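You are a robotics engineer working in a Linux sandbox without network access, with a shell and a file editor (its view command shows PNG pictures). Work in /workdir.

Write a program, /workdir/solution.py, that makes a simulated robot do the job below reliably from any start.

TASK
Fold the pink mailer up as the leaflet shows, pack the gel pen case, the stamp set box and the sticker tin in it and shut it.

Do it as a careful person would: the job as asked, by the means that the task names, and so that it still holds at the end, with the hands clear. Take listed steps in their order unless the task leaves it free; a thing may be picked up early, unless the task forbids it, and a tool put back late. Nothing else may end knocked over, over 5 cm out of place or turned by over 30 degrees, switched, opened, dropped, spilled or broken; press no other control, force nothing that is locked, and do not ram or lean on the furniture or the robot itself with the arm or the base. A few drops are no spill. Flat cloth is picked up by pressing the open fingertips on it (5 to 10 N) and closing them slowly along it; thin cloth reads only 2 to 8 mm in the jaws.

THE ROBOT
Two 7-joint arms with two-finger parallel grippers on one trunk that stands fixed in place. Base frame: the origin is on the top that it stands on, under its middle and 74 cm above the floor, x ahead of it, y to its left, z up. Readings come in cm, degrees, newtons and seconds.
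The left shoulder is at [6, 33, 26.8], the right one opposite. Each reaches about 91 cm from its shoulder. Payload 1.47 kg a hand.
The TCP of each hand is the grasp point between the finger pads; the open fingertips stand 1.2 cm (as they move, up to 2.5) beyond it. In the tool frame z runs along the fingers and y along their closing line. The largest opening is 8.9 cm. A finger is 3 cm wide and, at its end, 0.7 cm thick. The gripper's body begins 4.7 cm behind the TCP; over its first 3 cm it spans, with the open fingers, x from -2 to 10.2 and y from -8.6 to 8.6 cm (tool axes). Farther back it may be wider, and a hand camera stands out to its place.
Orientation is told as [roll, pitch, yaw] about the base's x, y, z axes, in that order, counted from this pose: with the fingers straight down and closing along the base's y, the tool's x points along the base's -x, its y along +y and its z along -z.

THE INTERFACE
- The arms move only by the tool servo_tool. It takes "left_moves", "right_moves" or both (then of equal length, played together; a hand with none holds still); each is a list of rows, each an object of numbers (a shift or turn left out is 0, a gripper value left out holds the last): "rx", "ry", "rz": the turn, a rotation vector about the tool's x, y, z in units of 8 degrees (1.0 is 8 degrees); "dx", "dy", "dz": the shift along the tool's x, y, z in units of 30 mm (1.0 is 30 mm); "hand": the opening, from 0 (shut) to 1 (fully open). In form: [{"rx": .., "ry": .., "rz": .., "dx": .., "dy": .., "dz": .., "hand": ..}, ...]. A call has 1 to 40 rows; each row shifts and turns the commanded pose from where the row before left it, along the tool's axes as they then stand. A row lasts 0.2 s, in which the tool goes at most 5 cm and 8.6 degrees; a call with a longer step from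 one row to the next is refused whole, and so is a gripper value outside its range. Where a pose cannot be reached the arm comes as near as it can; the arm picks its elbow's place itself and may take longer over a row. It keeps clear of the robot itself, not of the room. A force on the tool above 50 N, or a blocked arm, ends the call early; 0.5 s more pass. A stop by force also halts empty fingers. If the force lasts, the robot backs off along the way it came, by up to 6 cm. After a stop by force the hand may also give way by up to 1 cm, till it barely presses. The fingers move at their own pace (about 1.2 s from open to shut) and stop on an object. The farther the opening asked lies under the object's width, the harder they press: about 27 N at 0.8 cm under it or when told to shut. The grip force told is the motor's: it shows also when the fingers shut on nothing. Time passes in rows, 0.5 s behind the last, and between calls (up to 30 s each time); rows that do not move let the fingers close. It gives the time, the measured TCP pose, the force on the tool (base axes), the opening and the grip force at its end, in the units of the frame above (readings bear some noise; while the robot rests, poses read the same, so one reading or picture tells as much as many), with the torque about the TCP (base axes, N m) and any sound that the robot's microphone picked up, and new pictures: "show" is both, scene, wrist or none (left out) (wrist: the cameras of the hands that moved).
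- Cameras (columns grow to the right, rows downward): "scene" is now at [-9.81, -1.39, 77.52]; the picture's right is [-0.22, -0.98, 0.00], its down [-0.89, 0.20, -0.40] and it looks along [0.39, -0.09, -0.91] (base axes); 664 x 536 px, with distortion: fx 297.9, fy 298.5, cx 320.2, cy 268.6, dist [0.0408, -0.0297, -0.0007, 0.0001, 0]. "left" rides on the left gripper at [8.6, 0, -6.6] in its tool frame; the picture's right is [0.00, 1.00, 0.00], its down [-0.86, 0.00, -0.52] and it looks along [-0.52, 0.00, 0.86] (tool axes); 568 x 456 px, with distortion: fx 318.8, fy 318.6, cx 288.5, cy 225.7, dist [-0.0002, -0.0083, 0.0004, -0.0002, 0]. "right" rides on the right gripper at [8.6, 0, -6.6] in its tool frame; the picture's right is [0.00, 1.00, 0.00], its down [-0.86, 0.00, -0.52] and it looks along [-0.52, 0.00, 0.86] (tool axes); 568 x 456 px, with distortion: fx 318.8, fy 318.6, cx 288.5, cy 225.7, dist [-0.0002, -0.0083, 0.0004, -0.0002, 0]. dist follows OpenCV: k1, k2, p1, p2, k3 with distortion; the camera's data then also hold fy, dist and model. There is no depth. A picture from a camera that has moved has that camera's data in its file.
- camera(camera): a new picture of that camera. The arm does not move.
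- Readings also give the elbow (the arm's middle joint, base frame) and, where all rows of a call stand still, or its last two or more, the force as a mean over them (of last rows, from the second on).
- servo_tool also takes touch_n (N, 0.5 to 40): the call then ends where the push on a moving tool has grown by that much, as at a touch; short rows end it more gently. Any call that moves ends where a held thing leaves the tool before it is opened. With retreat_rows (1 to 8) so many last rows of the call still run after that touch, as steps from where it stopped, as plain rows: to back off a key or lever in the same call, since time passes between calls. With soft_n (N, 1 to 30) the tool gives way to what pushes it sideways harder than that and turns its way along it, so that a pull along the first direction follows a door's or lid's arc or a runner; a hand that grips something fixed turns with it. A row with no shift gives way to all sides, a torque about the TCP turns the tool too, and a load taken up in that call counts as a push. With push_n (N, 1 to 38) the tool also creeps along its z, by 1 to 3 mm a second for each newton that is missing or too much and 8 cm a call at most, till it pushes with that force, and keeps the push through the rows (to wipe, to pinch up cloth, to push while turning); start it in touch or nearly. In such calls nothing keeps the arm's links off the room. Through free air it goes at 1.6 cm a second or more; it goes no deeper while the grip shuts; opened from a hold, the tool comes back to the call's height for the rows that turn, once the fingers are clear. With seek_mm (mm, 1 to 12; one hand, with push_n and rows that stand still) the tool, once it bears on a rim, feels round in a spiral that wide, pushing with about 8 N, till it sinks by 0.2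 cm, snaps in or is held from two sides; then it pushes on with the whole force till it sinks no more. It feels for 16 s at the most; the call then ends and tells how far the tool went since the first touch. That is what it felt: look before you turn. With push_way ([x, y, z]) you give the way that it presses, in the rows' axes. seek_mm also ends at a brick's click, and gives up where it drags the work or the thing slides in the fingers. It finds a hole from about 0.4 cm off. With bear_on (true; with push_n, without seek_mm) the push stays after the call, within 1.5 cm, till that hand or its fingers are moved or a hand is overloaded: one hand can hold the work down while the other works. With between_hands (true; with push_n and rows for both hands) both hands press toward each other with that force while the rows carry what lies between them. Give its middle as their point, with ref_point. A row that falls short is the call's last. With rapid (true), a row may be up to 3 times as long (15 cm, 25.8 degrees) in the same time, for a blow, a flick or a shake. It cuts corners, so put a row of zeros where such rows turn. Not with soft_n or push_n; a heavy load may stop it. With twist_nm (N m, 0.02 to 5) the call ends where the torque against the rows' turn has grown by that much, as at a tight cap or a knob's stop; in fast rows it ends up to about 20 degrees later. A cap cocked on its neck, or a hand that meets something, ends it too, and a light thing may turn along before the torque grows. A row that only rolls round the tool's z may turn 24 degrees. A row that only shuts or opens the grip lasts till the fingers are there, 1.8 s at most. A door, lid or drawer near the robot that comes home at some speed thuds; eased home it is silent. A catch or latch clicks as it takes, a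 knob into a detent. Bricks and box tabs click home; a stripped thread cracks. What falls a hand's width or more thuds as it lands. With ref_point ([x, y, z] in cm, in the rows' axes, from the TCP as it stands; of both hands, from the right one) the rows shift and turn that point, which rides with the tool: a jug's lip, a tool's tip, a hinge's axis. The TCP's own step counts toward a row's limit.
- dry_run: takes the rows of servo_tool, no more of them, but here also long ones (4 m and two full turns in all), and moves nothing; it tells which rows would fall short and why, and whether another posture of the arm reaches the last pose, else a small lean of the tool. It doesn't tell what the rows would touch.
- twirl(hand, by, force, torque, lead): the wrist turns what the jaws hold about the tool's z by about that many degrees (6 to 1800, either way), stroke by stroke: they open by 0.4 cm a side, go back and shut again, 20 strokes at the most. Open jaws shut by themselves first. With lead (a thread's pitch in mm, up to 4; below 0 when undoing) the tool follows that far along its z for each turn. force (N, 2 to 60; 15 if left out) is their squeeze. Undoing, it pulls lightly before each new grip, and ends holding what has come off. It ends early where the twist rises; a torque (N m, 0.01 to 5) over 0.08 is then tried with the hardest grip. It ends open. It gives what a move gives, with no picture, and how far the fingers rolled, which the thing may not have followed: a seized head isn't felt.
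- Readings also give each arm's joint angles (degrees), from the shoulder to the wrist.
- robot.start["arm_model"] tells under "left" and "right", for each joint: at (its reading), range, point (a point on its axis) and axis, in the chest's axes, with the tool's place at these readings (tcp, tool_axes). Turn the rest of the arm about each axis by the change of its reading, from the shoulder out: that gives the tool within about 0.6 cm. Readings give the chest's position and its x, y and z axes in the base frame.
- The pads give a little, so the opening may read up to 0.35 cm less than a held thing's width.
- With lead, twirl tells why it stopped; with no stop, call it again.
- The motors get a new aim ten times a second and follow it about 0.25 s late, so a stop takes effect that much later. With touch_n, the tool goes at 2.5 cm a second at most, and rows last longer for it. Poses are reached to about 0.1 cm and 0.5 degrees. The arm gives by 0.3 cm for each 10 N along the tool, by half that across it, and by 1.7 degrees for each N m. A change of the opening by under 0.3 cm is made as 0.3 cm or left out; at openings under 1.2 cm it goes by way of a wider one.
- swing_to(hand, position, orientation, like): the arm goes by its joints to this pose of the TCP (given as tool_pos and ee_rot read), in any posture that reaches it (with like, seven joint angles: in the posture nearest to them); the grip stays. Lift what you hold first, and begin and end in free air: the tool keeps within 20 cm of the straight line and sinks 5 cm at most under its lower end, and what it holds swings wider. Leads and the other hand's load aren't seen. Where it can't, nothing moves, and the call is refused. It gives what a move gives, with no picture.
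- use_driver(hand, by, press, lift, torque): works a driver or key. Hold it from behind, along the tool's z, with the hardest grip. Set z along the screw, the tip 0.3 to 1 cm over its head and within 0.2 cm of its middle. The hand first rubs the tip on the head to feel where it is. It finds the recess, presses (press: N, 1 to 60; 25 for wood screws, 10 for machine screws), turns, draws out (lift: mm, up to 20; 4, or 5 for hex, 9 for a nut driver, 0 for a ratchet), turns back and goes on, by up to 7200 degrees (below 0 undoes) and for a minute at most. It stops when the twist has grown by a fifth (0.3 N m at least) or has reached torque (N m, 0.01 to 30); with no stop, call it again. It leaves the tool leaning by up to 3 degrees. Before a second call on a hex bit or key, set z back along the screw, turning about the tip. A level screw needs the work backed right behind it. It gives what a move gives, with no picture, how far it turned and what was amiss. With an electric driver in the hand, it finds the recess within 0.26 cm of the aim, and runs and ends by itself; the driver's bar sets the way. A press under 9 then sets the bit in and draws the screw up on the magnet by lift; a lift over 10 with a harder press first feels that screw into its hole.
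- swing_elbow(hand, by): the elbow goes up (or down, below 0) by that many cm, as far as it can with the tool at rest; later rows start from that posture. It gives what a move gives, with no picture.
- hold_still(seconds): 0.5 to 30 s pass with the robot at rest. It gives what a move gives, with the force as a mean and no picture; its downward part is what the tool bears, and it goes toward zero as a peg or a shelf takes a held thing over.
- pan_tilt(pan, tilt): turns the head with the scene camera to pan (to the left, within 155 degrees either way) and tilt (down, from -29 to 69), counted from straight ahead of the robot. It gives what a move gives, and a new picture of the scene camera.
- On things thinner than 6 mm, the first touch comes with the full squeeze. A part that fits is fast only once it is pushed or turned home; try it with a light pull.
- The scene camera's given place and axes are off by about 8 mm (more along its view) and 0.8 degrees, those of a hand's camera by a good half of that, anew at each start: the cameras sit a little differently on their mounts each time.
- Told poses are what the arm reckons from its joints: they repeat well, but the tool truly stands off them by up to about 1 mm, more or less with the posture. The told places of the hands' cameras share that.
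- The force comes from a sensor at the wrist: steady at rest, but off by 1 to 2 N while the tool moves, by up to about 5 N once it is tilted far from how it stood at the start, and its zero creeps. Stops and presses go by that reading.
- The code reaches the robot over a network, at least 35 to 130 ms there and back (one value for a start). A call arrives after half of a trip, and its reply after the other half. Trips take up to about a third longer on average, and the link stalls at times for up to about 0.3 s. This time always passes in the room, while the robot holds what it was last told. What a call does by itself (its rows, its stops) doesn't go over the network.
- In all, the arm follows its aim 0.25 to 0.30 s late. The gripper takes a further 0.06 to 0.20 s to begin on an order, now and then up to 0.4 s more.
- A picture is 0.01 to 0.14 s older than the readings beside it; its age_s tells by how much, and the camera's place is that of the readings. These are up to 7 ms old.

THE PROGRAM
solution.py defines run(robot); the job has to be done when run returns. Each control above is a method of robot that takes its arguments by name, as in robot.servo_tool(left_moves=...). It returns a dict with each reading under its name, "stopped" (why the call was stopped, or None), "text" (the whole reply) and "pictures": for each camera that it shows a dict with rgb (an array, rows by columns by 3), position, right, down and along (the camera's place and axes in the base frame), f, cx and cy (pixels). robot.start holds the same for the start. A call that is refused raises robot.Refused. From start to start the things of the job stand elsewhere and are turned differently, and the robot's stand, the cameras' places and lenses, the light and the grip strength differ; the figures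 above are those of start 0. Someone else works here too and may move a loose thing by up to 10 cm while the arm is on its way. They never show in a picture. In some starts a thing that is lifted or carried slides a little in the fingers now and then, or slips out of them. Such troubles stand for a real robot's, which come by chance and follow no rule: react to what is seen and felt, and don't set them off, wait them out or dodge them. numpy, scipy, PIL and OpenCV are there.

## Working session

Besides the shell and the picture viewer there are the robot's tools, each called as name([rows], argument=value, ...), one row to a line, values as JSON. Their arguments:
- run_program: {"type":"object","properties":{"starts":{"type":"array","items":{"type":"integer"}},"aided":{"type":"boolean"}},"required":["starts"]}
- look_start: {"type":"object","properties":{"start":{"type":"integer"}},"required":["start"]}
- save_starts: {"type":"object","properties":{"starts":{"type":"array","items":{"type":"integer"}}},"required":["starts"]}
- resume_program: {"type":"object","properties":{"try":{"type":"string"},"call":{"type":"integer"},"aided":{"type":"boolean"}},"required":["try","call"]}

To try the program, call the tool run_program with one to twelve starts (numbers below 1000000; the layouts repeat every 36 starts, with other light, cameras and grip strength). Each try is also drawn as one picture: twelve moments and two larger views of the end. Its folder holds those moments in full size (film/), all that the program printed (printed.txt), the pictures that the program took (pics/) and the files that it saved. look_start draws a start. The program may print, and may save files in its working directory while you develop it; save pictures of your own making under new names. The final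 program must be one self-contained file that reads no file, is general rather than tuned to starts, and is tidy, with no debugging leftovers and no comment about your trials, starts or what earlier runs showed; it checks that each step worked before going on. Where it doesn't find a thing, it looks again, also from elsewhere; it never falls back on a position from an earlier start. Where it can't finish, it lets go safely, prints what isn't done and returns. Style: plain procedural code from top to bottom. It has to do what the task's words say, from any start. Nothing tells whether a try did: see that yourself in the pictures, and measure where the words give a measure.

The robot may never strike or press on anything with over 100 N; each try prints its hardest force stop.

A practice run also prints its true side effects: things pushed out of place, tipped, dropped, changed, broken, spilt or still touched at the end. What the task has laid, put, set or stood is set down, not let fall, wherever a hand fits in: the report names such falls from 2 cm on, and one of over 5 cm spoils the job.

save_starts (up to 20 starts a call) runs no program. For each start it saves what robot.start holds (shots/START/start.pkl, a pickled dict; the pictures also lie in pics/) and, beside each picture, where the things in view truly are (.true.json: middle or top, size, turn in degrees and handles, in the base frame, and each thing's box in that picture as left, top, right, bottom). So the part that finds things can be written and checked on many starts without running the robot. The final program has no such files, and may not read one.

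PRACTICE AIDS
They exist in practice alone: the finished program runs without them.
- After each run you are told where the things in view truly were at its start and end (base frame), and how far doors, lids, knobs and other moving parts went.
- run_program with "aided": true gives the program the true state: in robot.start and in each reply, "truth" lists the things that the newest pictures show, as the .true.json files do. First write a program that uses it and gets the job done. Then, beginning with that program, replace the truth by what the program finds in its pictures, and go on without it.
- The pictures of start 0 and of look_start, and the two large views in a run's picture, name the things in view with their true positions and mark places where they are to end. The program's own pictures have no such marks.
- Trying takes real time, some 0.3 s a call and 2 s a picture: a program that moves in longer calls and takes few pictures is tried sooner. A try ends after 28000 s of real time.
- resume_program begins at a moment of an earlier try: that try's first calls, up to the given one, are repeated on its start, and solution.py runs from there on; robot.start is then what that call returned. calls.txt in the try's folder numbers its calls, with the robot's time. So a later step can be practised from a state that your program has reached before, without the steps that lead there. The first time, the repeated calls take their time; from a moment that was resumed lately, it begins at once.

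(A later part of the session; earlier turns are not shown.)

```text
truly, at the start (base frame, cm): pink mailer middle [43.7, -56.6, 0.2], turned 87.0 degrees; gel pen case middle [34.6, -27.1, 1.4], turned -117.0 degrees; pink mailer inside top [43.3, -56.6, 0.3], turned 87.0 degrees; stamp set box middle [27.0, -23.3, 1.5], turned -117.0 degrees; sticker tin middle [19.5, -19.4, 1.4], turned -117.0 degrees; pink mailer back wall middle [34.6, -56.2, 0.2], turned to -0.0 degrees (shut 90.0, open 0.0); pink mailer right back ear middle [35.3, -44.4, 0.2], turned to 0.0 degrees (shut 90.0, open 0.0); pink mailer right outer wall middle [44.3, -43.7, 0.2], turned to -0.0 degrees (shut 90.0, open 0.0); pink mailer lid middle [25.6, -55.8, 0.2], turned to -0.0 degrees (shut 90.0, open 0.0); pink mailer right lid wing middle [26.1, -44.8, 0.2], turned to 0.0 degrees (shut 90.0, open 0.0); pink mailer right wall top middle [44.4, -40.0, 0.2], turned to 0.0 degrees (shut 90.0, open 0.0); pink mailer left back ear middle [34.2, -68.0, 0.2], turned to 0.0 degrees (shut 90.0, open 0.0); pink mailer front wall middle [52.7, -57.0, 0.2], turned to 0.0 degrees (shut 90.0, open 0.0); pink mailer right inner wall middle [44.6, -36.4, 0.2], turned to 0.0 degrees (shut 90.0, open 0.0); pink mailer right front ear middle [53.2, -45.2, 0.2], turned to -0.0 degrees (shut 90.0, open 0.0); pink mailer left lid wing middle [25.1, -66.7, 0.2], turned to 0.0 degrees (shut 90.0, open 0.0)
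truly, at the end (base frame, cm): pink mailer middle [51.1, -29.3, 0.2], turned 98.0 degrees; gel pen case middle [34.5, -27.1, 1.4], turned -117.0 degrees; pink mailer inside top [50.7, -29.4, 0.3], turned 98.0 degrees; stamp set box middle [26.9, -23.3, 1.5], turned -117.0 degrees; sticker tin middle [19.4, -19.4, 1.4], turned -117.0 degrees; pink mailer front wall middle [56.9, -28.5, 3.5], turned to 89.0 degrees (shut 90.0, open 0.0); pink mailer right front ear middle [53.1, -19.9, 3.4], turned to 94.5 degrees (shut 90.0, open 0.0); pink mailer right inner wall middle [49.5, -17.8, 8.0], turned to 33.3 degrees (shut 90.0, open 0.0); pink mailer right outer wall middle [49.5, -17.5, 2.6], turned to 46.8 degrees (shut 90.0, open 0.0); pink mailer right back ear middle [45.6, -21.0, 4.0], turned to 95.7 degrees (shut 90.0, open 0.0); pink mailer right wall top middle [49.2, -15.3, 5.4], turned to 56.8 degrees (shut 90.0, open 0.0); pink mailer back wall middle [44.4, -30.2, 3.4], turned to 71.8 degrees (shut 90.0, open 0.0); pink mailer left front ear middle [55.6, -38.0, 3.4], turned to 89.7 degrees (shut 90.0, open 0.0); pink mailer left back ear middle [48.1, -39.1, 4.0], turned to 89.7 degrees (shut 90.0, open 0.0); pink mailer lid middle [40.2, -30.8, 11.1], turned to -16.8 degrees (shut 90.0, open 0.0); pink mailer right lid wing middle [38.7, -20.0, 11.1], turned to 0.2 degrees (shut 90.0, open 0.0)
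truly, parts that move: pink mailer back wall turns from 90 (shut) to 0 (open) degrees: -0 at the start, -0 to 134 on the way, 71.8 at the end; pink mailer right back ear turns from 90 (shut) to 0 (open) degrees: 0 at the start, 0 to 165.5 on the way, 95.7 at the end; pink mailer right outer wall turns from 90 (shut) to 0 (open) degrees: -0 at the start, -24.5 to 90.5 on the way, 46.8 at the end; pink mailer lid turns from 90 (shut) to 0 (open) degrees: -0 at the start, -38.4 to 1.2 on the way, -16.8 at the end; pink mailer right lid wing turns from 90 (shut) to 0 (open) degrees: 0 at the start, 0 to 0.5 on the way, 0.2 at the end; pink mailer right wall top turns from 90 (shut) to 0 (open) degrees: 0 at the start, 0 to 90.2 on the way, 56.8 at the end; pink mailer left back ear turns from 90 (shut) to 0 (open) degrees: 0 at the start, 0 to 164.1 on the way, 89.7 at the end; pink mailer front wall turns from 90 (shut) to 0 (open) degrees: 0 at the start, -39.1 to 92.4 on the way, 89 at the end
dev stop

start 546: the program ran to its end; ended at 572 s after 314 calls; force stops 0; side effects: none; picture: runs/118_start546/film.png
truly, at the start (base frame, cm): pink mailer middle [20.2, 9.0, 0.2], turned 130.0 degrees; gel pen case middle [14.5, 64.4, 1.4], turned 11.0 degrees; pink mailer inside top [19.9, 8.8, 0.3], turned 130.0 degrees; stamp set box middle [16.1, 56.1, 1.5], turned 11.0 degrees; sticker tin middle [17.8, 47.7, 1.4], turned 11.0 degrees; pink mailer left front ear middle [34.7, 5.8, 0.2], turned to -0.0 degrees (shut 90.0, open 0.0); pink mailer left inner wall middle [33.3, -6.5, 0.2], turned to 0.0 degrees (shut 90.0, open 0.0); pink mailer left wall top middle [31.0, -3.7, 0.2], turned to 0.0 degrees (shut 90.0, open 0.0); pink mailer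 left outer wall middle [28.6, -0.9, 0.2], turned to -0.0 degrees (shut 90.0, open 0.0); pink mailer front wall middle [27.2, 14.9, 0.2], turned to 0.0 degrees (shut 90.0, open 0.0); pink mailer left back ear middle [21.0, -5.8, 0.2], turned to 0.0 degrees (shut 90.0, open 0.0); order board middle [16.1, 56.1, 0.3], turned 11.0 degrees; caddy middle [16.5, 93.0, 1.8], turned 90.0 degrees; pink mailer back wall middle [13.3, 3.1, 0.2], turned to -0.0 degrees (shut 90.0, open 0.0); pink mailer right front ear middle [19.5, 23.8, 0.2], turned to -0.0 degrees (shut 90.0, open 0.0); pink mailer left lid wing middle [13.5, -11.0, 0.2], turned to 0.0 degrees (shut 90.0, open 0.0)
truly, at the end (base frame, cm): pink mailer left wall top middle [33.2, 15.7, 6.9], turned to 88.1 degrees (shut 90.0, open 0.0); pink mailer left lid wing middle [33.0, 16.7, 4.3], turned to 94.6 degrees (shut 90.0, open 0.0); pink mailer left outer wall middle [33.2, 15.4, 3.5], turned to 89.6 degrees (shut 90.0, open 0.0); pink mailer left inner wall middle [33.2, 16.1, 3.6], turned to 91.2 degrees (shut 90.0, open 0.0); pink mailer lid middle [33.3, 25.0, 6.7], turned to 91.5 degrees (shut 90.0, open 0.0); pink mailer tuck flap middle [38.9, 24.8, 3.6], turned to 88.1 degrees (shut 90.0, open 0.0); pink mailer back wall middle [27.7, 25.2, 3.5], turned to 89.7 degrees (shut 90.0, open 0.0); pink mailer right wall top middle [33.8, 34.2, 6.9], turned to 87.8 degrees (shut 90.0, open 0.0); pink mailer front wall middle [39.2, 24.8, 3.5], turned to 90.5 degrees (shut 90.0, open 0.0); pink mailer right outer wall middle [33.8, 34.6, 3.5], turned to 89.6 degrees (shut 90.0, open 0.0); pink mailer right lid wing middle [33.5, 33.0, 4.3], turned to 99.3 degrees (shut 90.0, open 0.0); pink mailer right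 inner wall middle [33.8, 33.9, 3.6], turned to 91.6 degrees (shut 90.0, open 0.0); order board middle [16.1, 56.1, 0.3], turned 11.0 degrees
truly, parts that move: pink mailer left front ear turns from 90 (shut) to 0 (open) degrees: -0 at the start, -0 to 167 on the way, 89.5 at the end; pink mailer left inner wall turns from 90 (shut) to 0 (open) degrees: 0 at the start, -0.1 to 100.2 on the way, 91.2 at the end; pink mailer left wall top turns from 90 (shut) to 0 (open) degrees: 0 at the start, 0 to 89.7 on the way, 88.1 at the end; pink mailer left outer wall turns from 90 (shut) to 0 (open) degrees: -0 at the start, -1.8 to 90.5 on the way, 89.6 at the end; pink mailer front wall turns from 90 (shut) to 0 (open) degrees: 0 at the start, -42.1 to 91.1 on the way, 90.5 at the end; pink mailer left back ear turns from 90 (shut) to 0 (open) degrees: 0 at the start, 0 to 158.9 on the way, 89.5 at the end; pink mailer back wall turns from 90 (shut) to 0 (open) degrees: -0 at the start, -0.1 to 137 on the way, 89.7 at the end; pink mailer right front ear turns from 90 (shut) to 0 (open) degrees: -0 at the start, -0 to 164.9 on the way, 89.5 at the end
Done: the mailer is folded, packed and shut.

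start 553: the program ran to its end; ended at 613 s after 318 calls; force stops 0; side effects: none; picture: runs/118_start553/film.png
truly, at the start (base frame, cm): pink mailer middle [19.8, -22.3, 0.2], turned 88.0 degrees; gel pen case middle [10.7, 14.0, 1.4], turned 97.0 degrees; pink mailer inside top [19.4, -22.3, 0.3], turned 88.0 degrees; stamp set box middle [19.1, 15.1, 1.5], turned 97.0 degrees; sticker tin middle [27.5, 16.2, 1.4], turned 97.0 degrees; pink mailer left front ear middle [28.3, -34.5, 0.2], turned to -0.0 degrees (shut 90.0, open 0.0); pink mailer front wall middle [28.9, -22.7, 0.2], turned to 0.0 degrees (shut 90.0, open 0.0); pink mailer left outer wall middle [19.3, -35.3, 0.2], turned to -0.0 degrees (shut 90.0, open 0.0); pink mailer left wall top middle [19.1, -38.9, 0.2], turned to 0.0 degrees (shut 90.0, open 0.0); pink mailer right front ear middle [29.3, -10.9, 0.2], turned to -0.0 degrees (shut 90.0, open 0.0); pink mailer left inner wall middle [19.0, -42.6, 0.2], turned to 0.0 degrees (shut 90.0, open 0.0); pink mailer right inner wall middle [20.6, -2.1, 0.2], turned to 0.0 degrees (shut 90.0, open 0.0); order board middle [19.1, 15.1, 0.3], turned 97.0 degrees; pink mailer right wall top middle [20.5, -5.7, 0.2], turned to 0.0 degrees (shut 90.0, open 0.0); pink mailer right outer wall middle [20.3, -9.4, 0.2], turned to -0.0 degrees (shut 90.0, open 0.0); pink mailer left back ear middle [10.4, -33.7, 0.2], turned to 0.0 degrees (shut 90.0, open 0.0)
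truly, at the end (base frame, cm): pink mailer middle [33.7, -26.5, 0.2], turned 92.0 degrees; gel pen case middle [34.9, -26.3, 1.1], turned 93.0 degrees; stamp set box middle [34.2, -26.6, 2.8], turned 92.0 degrees; sticker tin middle [33.4, -26.6, 4.4], turned -88.0 degrees; pink mailer right wall top middle [33.4, -17.3, 6.9], turned to 88.1 degrees (shut 90.0, open 0.0); pink mailer right lid wing middle [33.2, -18.4, 4.3], turned to 96.7 degrees (shut 90.0, open 0.0); pink mailer right inner wall middle [33.4, -17.7, 3.6], turned to 91.3 degrees (shut 90.0, open 0.0); pink mailer right outer wall middle [33.4, -17.0, 3.5], turned to 89.6 degrees (shut 90.0, open 0.0); pink mailer lid middle [33.5, -26.6, 6.7], turned to 91.5 degrees (shut 90.0, open 0.0); pink mailer tuck flap middle [39.1, -26.3, 3.6], turned to 88.1 degrees (shut 90.0, open 0.0); pink mailer back wall middle [28.0, -26.8, 3.5], turned to 89.8 degrees (shut 90.0, open 0.0); pink mailer front wall middle [39.4, -26.3, 3.5], turned to 90.6 degrees (shut 90.0, open 0.0); pink mailer left wall top middle [34.1, -35.8, 6.9], turned to 85.6 degrees (shut 90.0, open 0.0); pink mailer left outer wall middle [34.1, -36.1, 3.5], turned to 89.6 degrees (shut 90.0, open 0.0); pink mailer left lid wing middle [33.8, -34.7, 4.3], turned to 96.6 degrees (shut 90.0, open 0.0); pink mailer left inner wall middle [34.1, -35.4, 3.6], turned to 93.8 degrees (shut 90.0, open 0.0)
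truly, parts that move: pink mailer left front ear turns from 90 (shut) to 0 (open) degrees: -0 at the start, -0 to 164.5 on the way, 89.5 at the end; pink mailer front wall turns from 90 (shut) to 0 (open) degrees: 0 at the start, -41.8 to 91.1 on the way, 90.6 at the end; pink mailer left outer wall turns from 90 (shut) to 0 (open) degrees: -0 at the start, -1.8 to 89.7 on the way, 89.6 at the end; pink mailer left wall top turns from 90 (shut) to 0 (open) degrees: 0 at the start, 0 to 85.7 on the way, 85.6 at the end; pink mailer right front ear turns from 90 (shut) to 0 (open) degrees: -0 at the start, -0 to 164.1 on the way, 89.5 at the end; pink mailer left inner wall turns from 90 (shut) to 0 (open) degrees: 0 at the start, 0 to 99.4 on the way, 93.8 at the end; pink mailer right inner wall turns from 90 (shut) to 0 (open) degrees: 0 at the start, 0 to 104.4 on the way, 91.3 at the end; pink mailer right wall top turns from 90 (shut) to 0 (open) degrees: 0 at the start, 0 to 89.8 on the way, 88.1 at the end
Done: the mailer is folded, packed and shut.

start 561: the program ran to its end; ended at 633 s after 333 calls; force stops 0; side effects: none; picture: runs/118_start561/film.png
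truly, at the start (base frame, cm): pink mailer middle [25.7, -21.1, 0.2], turned 62.0 degrees; gel pen case middle [5.8, 17.4, 1.4], turned 91.0 degrees; pink mailer inside top [25.3, -20.9, 0.3], turned 62.0 degrees; stamp set box middle [14.3, 17.6, 1.5], turned 91.0 degrees; sticker tin middle [22.8, 17.8, 1.4], turned 91.0 degrees; pink mailer right front ear middle [39.1, -14.8, 0.2], turned to -0.0 degrees (shut 90.0, open 0.0); pink mailer front wall middle [33.7, -25.3, 0.2], turned to 0.0 degrees (shut 90.0, open 0.0); pink mailer right outer wall middle [31.7, -9.6, 0.2], turned to -0.0 degrees (shut 90.0, open 0.0); pink mailer right wall top middle [33.4, -6.4, 0.2], turned to 0.0 degrees (shut 90.0, open 0.0); pink mailer right inner wall middle [35.1, -3.2, 0.2], turned to 0.0 degrees (shut 90.0, open 0.0); pink mailer left front ear middle [28.1, -35.7, 0.2], turned to -0.0 degrees (shut 90.0, open 0.0); pink mailer right back ear middle [23.2, -6.5, 0.2], turned to 0.0 degrees (shut 90.0, open 0.0); pink mailer back wall middle [17.6, -16.8, 0.2], turned to -0.0 degrees (shut 90.0, open 0.0); pink mailer left outer wall middle [19.6, -32.5, 0.2], turned to -0.0 degrees (shut 90.0, open 0.0); pink mailer left wall top middle [17.9, -35.8, 0.2], turned to 0.0 degrees (shut 90.0, open 0.0); pink mailer left back ear middle [12.2, -27.3, 0.2], turned to 0.0 degrees (shut 90.0, open 0.0)
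truly, at the end (base frame, cm): pink mailer middle [34.8, -25.3, 0.2], turned 90.0 degrees; pink mailer inside top [34.4, -25.3, 0.3], turned 90.0 degrees; stamp set box middle [35.5, -25.6, 2.8], turned -90.0 degrees; sticker tin middle [34.8, -25.5, 4.4], turned 90.0 degrees; pink mailer right wall top middle [34.9, -16.1, 6.8], turned to 91.5 degrees (shut 90.0, open 0.0); pink mailer right lid wing middle [34.7, -17.1, 4.3], turned to 94.8 degrees (shut 90.0, open 0.0); pink mailer right outer wall middle [34.9, -15.7, 3.5], turned to 89.6 degrees (shut 90.0, open 0.0); pink mailer right inner wall middle [34.9, -16.5, 3.5], turned to 87.9 degrees (shut 90.0, open 0.0); pink mailer lid middle [34.6, -25.3, 6.7], turned to 91.5 degrees (shut 90.0, open 0.0); pink mailer tuck flap middle [40.2, -25.4, 3.6], turned to 88.1 degrees (shut 90.0, open 0.0); pink mailer front wall middle [40.6, -25.4, 3.5], turned to 90.6 degrees (shut 90.0, open 0.0); pink mailer back wall middle [29.1, -25.3, 3.5], turned to 89.6 degrees (shut 90.0, open 0.0); pink mailer left wall top middle [34.8, -34.6, 6.9], turned to 81.5 degrees (shut 90.0, open 0.0); pink mailer left outer wall middle [34.8, -34.9, 3.5], turned to 89.6 degrees (shut 90.0, open 0.0); pink mailer left lid wing middle [34.5, -33.6, 4.3], turned to 95.0 degrees (shut 90.0, open 0.0); pink mailer left inner wall middle [34.8, -34.2, 3.7], turned to 97.8 degrees (shut 90.0, open 0.0)
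truly, parts that move: pink mailer right front ear turns from 90 (shut) to 0 (open) degrees: -0 at the start, -0 to 167.5 on the way, 89.5 at the end; pink mailer front wall turns from 90 (shut) to 0 (open) degrees: 0 at the start, -42.7 to 91.1 on the way, 90.6 at the end; pink mailer right outer wall turns from 90 (shut) to 0 (open) degrees: -0 at the start, -0.8 to 90.4 on the way, 89.6 at the end; pink mailer right wall top turns from 90 (shut) to 0 (open) degrees: 0 at the start, 0 to 94 on the way, 91.5 at the end; pink mailer right inner wall turns from 90 (shut) to 0 (open) degrees: 0 at the start, 0 to 107.4 on the way, 87.9 at the end; pink mailer left front ear turns from 90 (shut) to 0 (open) degrees: -0 at the start, -0 to 163 on the way, 89.5 at the end; pink mailer right back ear turns from 90 (shut) to 0 (open) degrees: 0 at the start, 0 to 161.7 on the way, 89.5 at the end; pink mailer back wall turns from 90 (shut) to 0 (open) degrees: -0 at the start, -0 to 136.8 on the way, 89.6 at the end
Done: the mailer is folded, packed and shut.
```

```bash
cd /workdir; ls; ls runs | tail -15; cat /tmp/q32.txt | head -80
```

```text
dev
old
pics
runs
shots
solution.py
src
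src_bak_1010
src_bak_1135
src_bak_1300
start0
v
116_start954413
117_start121709
117_start589386
118_start121709
118_start546
118_start551
118_start553
118_start557
118_start559
118_start561
118_start563
118_start565
118_start568
118_start587
118_start589386
468 159 245 ['0.49/1', '0.60/1', '0.47/1'] None tall 389 396 low 448 398 table 0.0
468 159 95 ['0.53/1', '0.69/1', '0.54/1'] 1.2 tall 389 378 low 448 438 table 0.0
469 145 245 ['0.53/0', '0.54/0', '0.37/0'] 1.7 tall 425 433 low 447 419 table 0.0
469 145 95 ['0.53/0', '0.62/0', '0.48/0'] 1.7 tall 425 425 low 447 444 table 0.0
470 174 245 ['0.50/1', '0.54/0', '0.25/39'] 0.7 tall 416 420 low 422 378 table 0.0
470 174 95 ['0.50/0', '0.66/0', '0.28/1'] 0.7 tall 416 406 low 422 419 table 0.0
3 176 245 ['0.53/1', '0.64/1', '0.44/1'] 0.2 tall 492 513 low 409 409 table 0.0
3 176 95 ['0.53/1', '0.65/1', '0.46/1'] 0.2 tall 492 482 low 409 409 table 0.0
472 168 245 ['0.52/0', '0.54/0', '0.55/0'] 1.2 tall 365 267 low 438 423 table 0.0
472 168 95 ['0.55/0', '0.64/0', '0.59/0'] 1.2 tall 365 365 low 438 437 table 0.0
473 161 245 ['0.47/0', '0.63/1', '0.53/0'] 0.7 tall 388 432 low 444 472 table 0.0
473 161 95 ['0.49/0', '0.66/1', '0.55/0'] 0.7 tall 388 382 low 444 440 table 0.0
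510 141 245 ['0.51/1', '0.35/1', '0.50/1'] 1.3 tall 0 0 low 416 391 table 0.0
510 141 95 ['0.56/1', '0.49/1', '0.57/1'] 1.3 tall 0 0 low 416 415 table 0.0
511 186 245 ['0.46/1', '0.54/1', '0.47/2'] 0.7 tall 720 742 low 425 432 table 0.0
511 186 95 ['0.43/1', '0.61/1', '0.46/2'] 0.7 tall 720 718 low 425 423 table 0.0
368 151 245 ['0.60/0', '0.51/0', '0.39/0'] None tall 412 420 low 445 398 table 1.0
368 151 95 ['0.61/0', '0.67/1', '0.43/0'] 0.9 tall 412 412 low 445 443 table 0.0
513 177 245 ['0.56/0', '0.59/0', '0.54/1'] 0.7 tall 389 392 low 441 438 table 0.0
513 177 95 ['0.51/0', '0.64/0', '0.53/0'] 0.7 tall 389 388 low 441 438 table 0.0
478 180 245 ['0.45/0', '0.56/0', '0.41/0'] 0.9 tall 340 368 low 423 403 table 0.0
478 180 95 ['0.43/0', '0.61/0', '0.46/0'] 0.9 tall 340 339 low 423 423 table 0.0
407 191 245 ['0.59/2', '0.55/1', '0.46/1'] 1.2 tall 164 164 low 404 336 table 76.2
407 191 95 ['0.59/1', '0.63/1', '0.41/1'] 2.2 tall 164 164 low 404 403 table 0.0
480 148 245 ['0.48/0', '0.43/0', '0.46/0'] None tall 430 474 low 463 449 table 0.0
480 148 95 ['0.57/0', '0.56/0', '0.57/0'] 1.3 tall 430 430 low 463 463 table 0.0
481 193 245 ['0.50/1', '0.54/1', '0.42/1'] 0.8 tall 296 330 low 442 482 table 0.0
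481 193 95 ['0.49/1', '0.61/1', '0.47/1'] None tall 296 296 low 442 439 table 0.0
482 178 245 ['0.50/1', '0.39/1', '0.52/1'] 0.9 tall 0 67 low 446 426 table 0.0
482 178 95 ['0.57/0', '0.52/1', '0.57/1'] 0.9 tall 0 0 low 446 444 table 0.0
447 143 245 ['0.38/1', '0.51/1', '0.38/1'] None tall 241 364 low 444 426 table 34.0
447 143 95 ['0.45/1', '0.60/0', '0.48/1'] None tall 241 240 low 444 443 table 0.0
16 166 245 ['0.56/1', '0.34/8', '0.50/1'] 0.5 tall 721 707 low 434 428 table 0.0
16 166 95 ['0.55/1', '0.54/1', '0.53/1'] 0.8 tall 721 714 low 434 428 table 0.0
413 176 245 ['0.59/1', '0.55/1', '0.50/1'] 0.7 tall 506 422 low 430 385 table 0.0
413 176 95 ['0.57/1', '0.64/1', '0.54/1'] 0.7 tall 506 506 low 430 426 table 0.0
450 175 245 ['0.59/1', '0.64/1', '0.56/1'] 1.1 tall 388 318 low 442 458 table 0.0
450 175 95 ['0.61/1', '0.68/1', '0.58/1'] 1.1 tall 388 388 low 442 440 table 0.0
19 145 245 ['0.54/1', '0.33/10', '0.63/1'] 1.8 tall 716 710 low 450 445 table 0.0
19 145 95 ['0.58/1', '0.55/0', '0.62/1'] 1.1 tall 716 713 low 450 449 table 0.0
452 142 245 ['0.38/0', '0.63/1', '0.50/1'] None tall 403 430 low 409 394 table 0.0
452 142 95 ['0.38/0', '0.66/1', '0.57/1'] 1.7 tall 403 401 low 409 408 table 0.0
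21 212 245 ['0.36/0', '0.57/1', '0.44/0'] 0.7 tall 315 320 low 421 424 table 0.0
21 212 95 ['0.36/1', '0.60/1', '0.43/0'] 0.7 tall 315 315 low 421 420 table 0.0
454 190 245 ['0.51/1', '0.57/1', '0.37/1'] None tall 393 419 low 410 390 table 0.0
454 190 95 ['0.52/1', '0.62/1', '0.35/1'] 1.4 tall 393 389 low 410 409 table 0.0
491 206 245 ['0.52/1', '0.45/1', '0.37/1'] 1.2 tall 353 385 low 397 370 table 0.0
491 206 95 ['0.58/1', '0.60/1', '0.39/1'] 1.2 tall 353 349 low 397 388 table 0.0
24 155 245 ['0.48/1', '0.51/1', '0.45/1'] 1.5 tall 377 408 low 434 445 table 0.0
24 155 95 ['0.48/1', '0.63/1', '0.48/1'] 1.5 tall 377 374 low 434 433 table 0.0
25 143 245 ['0.57/1', '0.56/0', '0.47/1'] None tall 364 399 low 417 391 table 0.0
25 143 95 ['0.59/1', '0.64/1', '0.53/1'] 0.6 tall 364 364 low 417 416 table 0.0
26 175 245 ['0.58/2', '0.57/0', '0.47/0'] 1.1 tall 400 413 low 428 412 table 0.0
26 175 95 ['0.59/2', '0.67/0', '0.44/0'] 1.1 tall 400 395 low 428 427 table 0.0
27 232 245 ['0.56/1', '0.54/2', '0.52/1'] 0.6 tall 347 205 low 462 451 table 0.0
27 232 95 ['0.60/1', '0.53/1', '0.55/1'] 1.3 tall 347 348 low 462 451 table 0.0
532 166 245 ['0.53/1', '0.53/0', '0.54/0'] None tall 515 441 low 424 385 table 0.0
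532 166 95 ['0.55/0', '0.63/0', '0.58/0'] 0.8 tall 515 510 low 424 415 table 0.0
121709 161 245 ['0.60/0', '0.49/0', '0.46/0'] 0.6 tall 717 701 low 441 439 table 0.0
121709 161 95 ['0.61/0', '0.60/0', '0.56/0'] 0.6 tall 717 712 low 441 439 table 0.0
589386 229 245 ['0.38/0', '0.39/0', '0.46/0'] 0.6 tall 712 711 low 394 355 table 0.0
589386 229 95 ['0.42/0', '0.48/0', '0.44/0'] 0.6 tall 712 1155 low 394 403 table 0.0
31 145 245 ['0.48/1', '0.44/1', '0.53/1'] 0.8 tall 435 471 low 455 468 table 0.0
31 145 95 ['0.55/1', '0.60/1', '0.54/1'] 0.8 tall 435 433 low 455 451 table 0.0
32 149 245 ['0.51/0', '0.56/0', '0.40/0'] None tall 393 320 low 429 418 table 0.0
32 149 95 ['0.54/1', '0.64/0', '0.46/0'] 0.8 tall 393 392 low 429 423 table 0.0
33 185 245 ['0.53/2', '0.58/1', '0.39/1'] 0.8 tall 420 411 low 440 442 table 0.0
33 185 95 ['0.46/2', '0.65/1', '0.47/1'] 1.7 tall 420 417 low 440 438 table 0.0
34 173 245 ['0.38/1', '0.32/7', '0.43/1'] 1.3 tall 404 390 low 427 362 table 0.0
34 173 95 ['0.42/1', '0.44/1', '0.50/1'] 1.3 tall 404 402 low 427 422 table 0.0
35 177 245 ['0.34/1', '0.42/0', '0.44/1'] None tall 356 355 low 422 387 table 0.0
35 177 95 ['0.36/1', '0.60/0', '0.47/1'] 1.1 tall 356 349 low 422 419 table 0.0
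```

```bash
cd /workdir; cat runs/118_start589386/log.txt | cut -c1-220 | head -200
```

```text
[11s c5] survey [0.42, 0.46, 0.52]
[17s c9] survey [0.42, 0.46, 0.52]
[17s c9] == drag
[17s c9] lead right 62 [array([ 35., -51., -30.]), array([ 25., -52., -30.])] (np.float64(2.8), np.float64(12.1))
[27s c12] look r ok 0.94 moved(0.0 -0.2 -0) | true (0.1 -0.1 z0.2 y-0 t0)
[33s c17] stopped: stopped in row 4 (right hand): the held thing left the tool; the commanded pose is now the measured one
[37s c19] stopped: stopped in row 3 (right hand): the held thing left the tool; the commanded pose is now the measured one
[39s c21] look r ok 0.96 moved(0.2 1.4 -1) | true (0.1 -0.0 z0.2 y0 t0)
[39s c21] lead right 41 [array([ 29., -51., -31.]), array([ 20., -50., -31.])] (np.float64(2.5), np.float64(14.3))
[41s c23] look r ok 0.96 moved(-0.1 -0.0 0) | true (0.2 0.0 z0.2 y-0 t0)
[48s c28] stopped: stopped in row 3 (right hand): the held thing left the tool; the commanded pose is now the measured one
[52s c31] look r ok 0.96 moved(1.1 1.6 -0) | true (0.1 0.0 z0.2 y0 t0)
[52s c31] lead right 20 [array([ 23., -50., -31.]), array([ 19., -48., -31.])] (np.float64(0.5), np.float64(12.3))
[56s c33] look r ok 0.95 moved(0.2 0.8 -0) | true (-0.1 -0.7 z0.2 y0 t0)
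[64s c39] look r ok 0.94 moved(3.5 0.7 -1) | true (0.0 -0.7 z0.2 y-0 t0)
[64s c39] lead right 19 [array([ 22., -50., -33.]), array([ 17., -48., -33.])] (np.float64(0.5), np.float64(15.0))
[66s c41] look r ok 0.96 moved(0.1 0.0 -0) | true (-0.0 -0.8 z0.2 y-0 t0)
[73s c46] stopped: stopped in row 3 (right hand): the held thing left the tool; the commanded pose is now the measured one
[75s c48] look r ok 0.89 moved(3.9 0.3 -3) | true (0.0 -0.7 z0.2 y0 t0)
[75s c48] lead right 25 [array([ 21., -50., -35.])] (np.float64(0.5), np.float64(15.0))
[91s c52] look r ok 0.96 moved(0.1 -0.7 -0) | true (-0.0 0.1 z0.2 y0 t0)
[95s c54] look r ok 0.95 moved(-0.2 0.2 0) | true (0.2 -0.1 z0.2 y0 t0)
[98s c56] look l ok 0.94 moved(0.2 0.1 -0) | true (-0.0 -0.2 z0.2 y1 t0)
[103s c58] look l ok 0.95 moved(-0.0 0.3 -0) | true (-0.0 -0.5 z0.2 y1 t0)
[103s c58] calibrated 4 0.95 {'left': array([ 0.2,  0.1,  0.6,  0.1, -0.1, -0.5]), 'right': array([-0.2,  0. , -0.7,  0.2,  0.3, -0.1])}
[103s c58] == raise_front right
[103s c58]   pin 4 5 1.0 -4.5
[111s c61] look r ok 0.96 moved(0.0 0.1 0) | true (-0.0 -0.2 z0.2 y0 t0)
[120s c70] look r ok 0.95 moved(0.1 -0.2 -0) | true (-0.1 -0.1 z0.2 y-1 t0)
[129s c76]   edge force 8.5 1.35
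[140s c81] plan tuck 14 [array([ 42., -36.,  19.])] (np.float64(2.2), np.float64(7.0))
[148s c82]   tilt 0.0
[155s c83] == raise_back right
[157s c86] look l ok 0.94 moved(0.2 -0.3 0) | true (-0.1 -0.1 z0.2 y-0 t0)
[157s c86]   pin back 2
[179s c98]   tip 110 0.36 [1. 1. 3.]
[180s c99]   tip 120 0.36 [0. 2. 6.]
[182s c100]   tip 130 0.36 [-2.  2.  7.]
[200s c105] untwist left [ 35.  45.  38.  55. 156. -62. -97.] [51.  9.  1. 87.  9. 61. 68.]
[201s c106] short: left 9.6 [  44.1   54.8   40.7   24.3  150.8  -81.  -100.6] ['can: row 2 (row 2: the arm is stretched; short by 1.7 cm and 0.0 degrees)']
[209s c109] look l ok 0.85 moved(-0.1 0.5 1) back=55 | true (-0.1 -0.1 z0.7 y-1 t5) front=85 back=61
[209s c109]   pin back 2
[232s c124]   tip 110 0.72 [1. 0. 4.]
[233s c125]   tip 120 0.72 [-1.  5. 12.]
[234s c126]   tip 130 0.72 [-6.  6. 22.]
[252s c131] untwist left [ 33.  43.  40.  59. 155. -61. -94.] [51.  7.  1. 89.  8. 60. 70.]
[254s c132] short: left 8.2 [ 44.   53.2  41.7  25.  150.  -82.  -98.5] ['can: row 2 (row 2: the arm is stretched; short by 0.4 cm and 0.0 degrees)']
[260s c135] look l ok 0.82 moved(-0.1 0.1 0) back=50 | true (0.0 -0.1 z0.9 y-1 t7) front=83 back=58
[260s c135]   pin back 2
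[284s c150]   tip 110 0.72 [ 0.  0. -0.]
[284s c151]   tip 120 0.72 [2. 2. 5.]
[286s c152]   tip 130 0.72 [ 3.  7. 23.]
[293s c156] untwist left [ 35.  42.  36.  60. 159. -60. -95.] [52.  6.  1. 90.  8. 60. 70.]
[294s c157] short: left 7.8 [ 44.7  52.3  38.2  25.1 153.1 -81.9 -98.6] ['can: row 3 (row 3: the arm is stretched; short by 3.8 cm and 0.0 degrees)']
[301s c160] look l ok 0.76 moved(-0.4 0.4 -0) back=5 | true (0.5 -0.1 z1.6 y-1 t10) front=80 back=17 lo=-6
[301s c160] TROUBLE anew the back wall does not stay up
[301s c160] == take_anew right
[312s c167] look r BAD 0.34 moved(0.0 0.0 0) back=5 front=52 | true (-0.8 -0.2 z2.8 y-0 t25) lo=-4 front=42
[314s c169] look r BAD 0.30 moved(0.0 0.0 0) back=5 front=52 | true (-0.8 -0.2 z2.8 y-0 t25) lo=-4 front=42
[318s c171] look r BAD 0.45 moved(0.0 0.0 0) back=5 front=52 | true (-0.8 -0.2 z2.8 y-0 t25) lo=-4 front=42 back=25
[318s c171] TROUBLE anew the mailer is not to be seen as it should be
[318s c171] == take_anew right
[323s c175] look r BAD 0.33 moved(0.0 0.0 0) back=5 front=52 | true (-0.8 -0.2 z2.8 y-0 t25) lo=-4 front=42
[325s c177] look r BAD 0.32 moved(0.0 0.0 0) back=5 front=52 | true (-0.8 -0.2 z2.8 y-0 t25) lo=-4 front=42
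[327s c179] look r BAD 0.47 moved(0.0 0.0 0) back=5 front=52 | true (-0.8 -0.2 z2.8 y-0 t25) lo=-4 front=42 back=25
[327s c179] TROUBLE anew the mailer is not to be seen as it should be
[327s c179] == take_anew right
[332s c183] look r BAD 0.34 moved(0.0 0.0 0) back=5 front=52 | true (-0.8 -0.2 z2.8 y-0 t25) lo=-4 front=42
[335s c185] look r BAD 0.29 moved(0.0 0.0 0) back=5 front=52 | true (-0.8 -0.2 z2.8 y-0 t25) lo=-4 front=42
[337s c187] look r BAD 0.45 moved(0.0 0.0 0) back=5 front=52 | true (-0.8 -0.2 z2.8 y-0 t25) lo=-4 front=42 back=25
[337s c187] TROUBLE anew the mailer is not to be seen as it should be
[337s c187] == take_anew right
[343s c191] look r BAD 0.33 moved(0.0 0.0 0) back=5 front=52 | true (-0.8 -0.2 z2.8 y-0 t25) lo=-4 front=42
[346s c193] look r BAD 0.31 moved(0.0 0.0 0) back=5 front=52 | true (-0.8 -0.2 z2.8 y-0 t25) lo=-4 front=42
[349s c195] look r BAD 0.47 moved(0.0 0.0 0) back=5 front=52 | true (-0.8 -0.2 z2.8 y-0 t25) lo=-4 front=42 back=25
[349s c195] TROUBLE anew the mailer is not to be seen as it should be
[349s c195] TROUBLE the mailer is not to be seen as it should be
```

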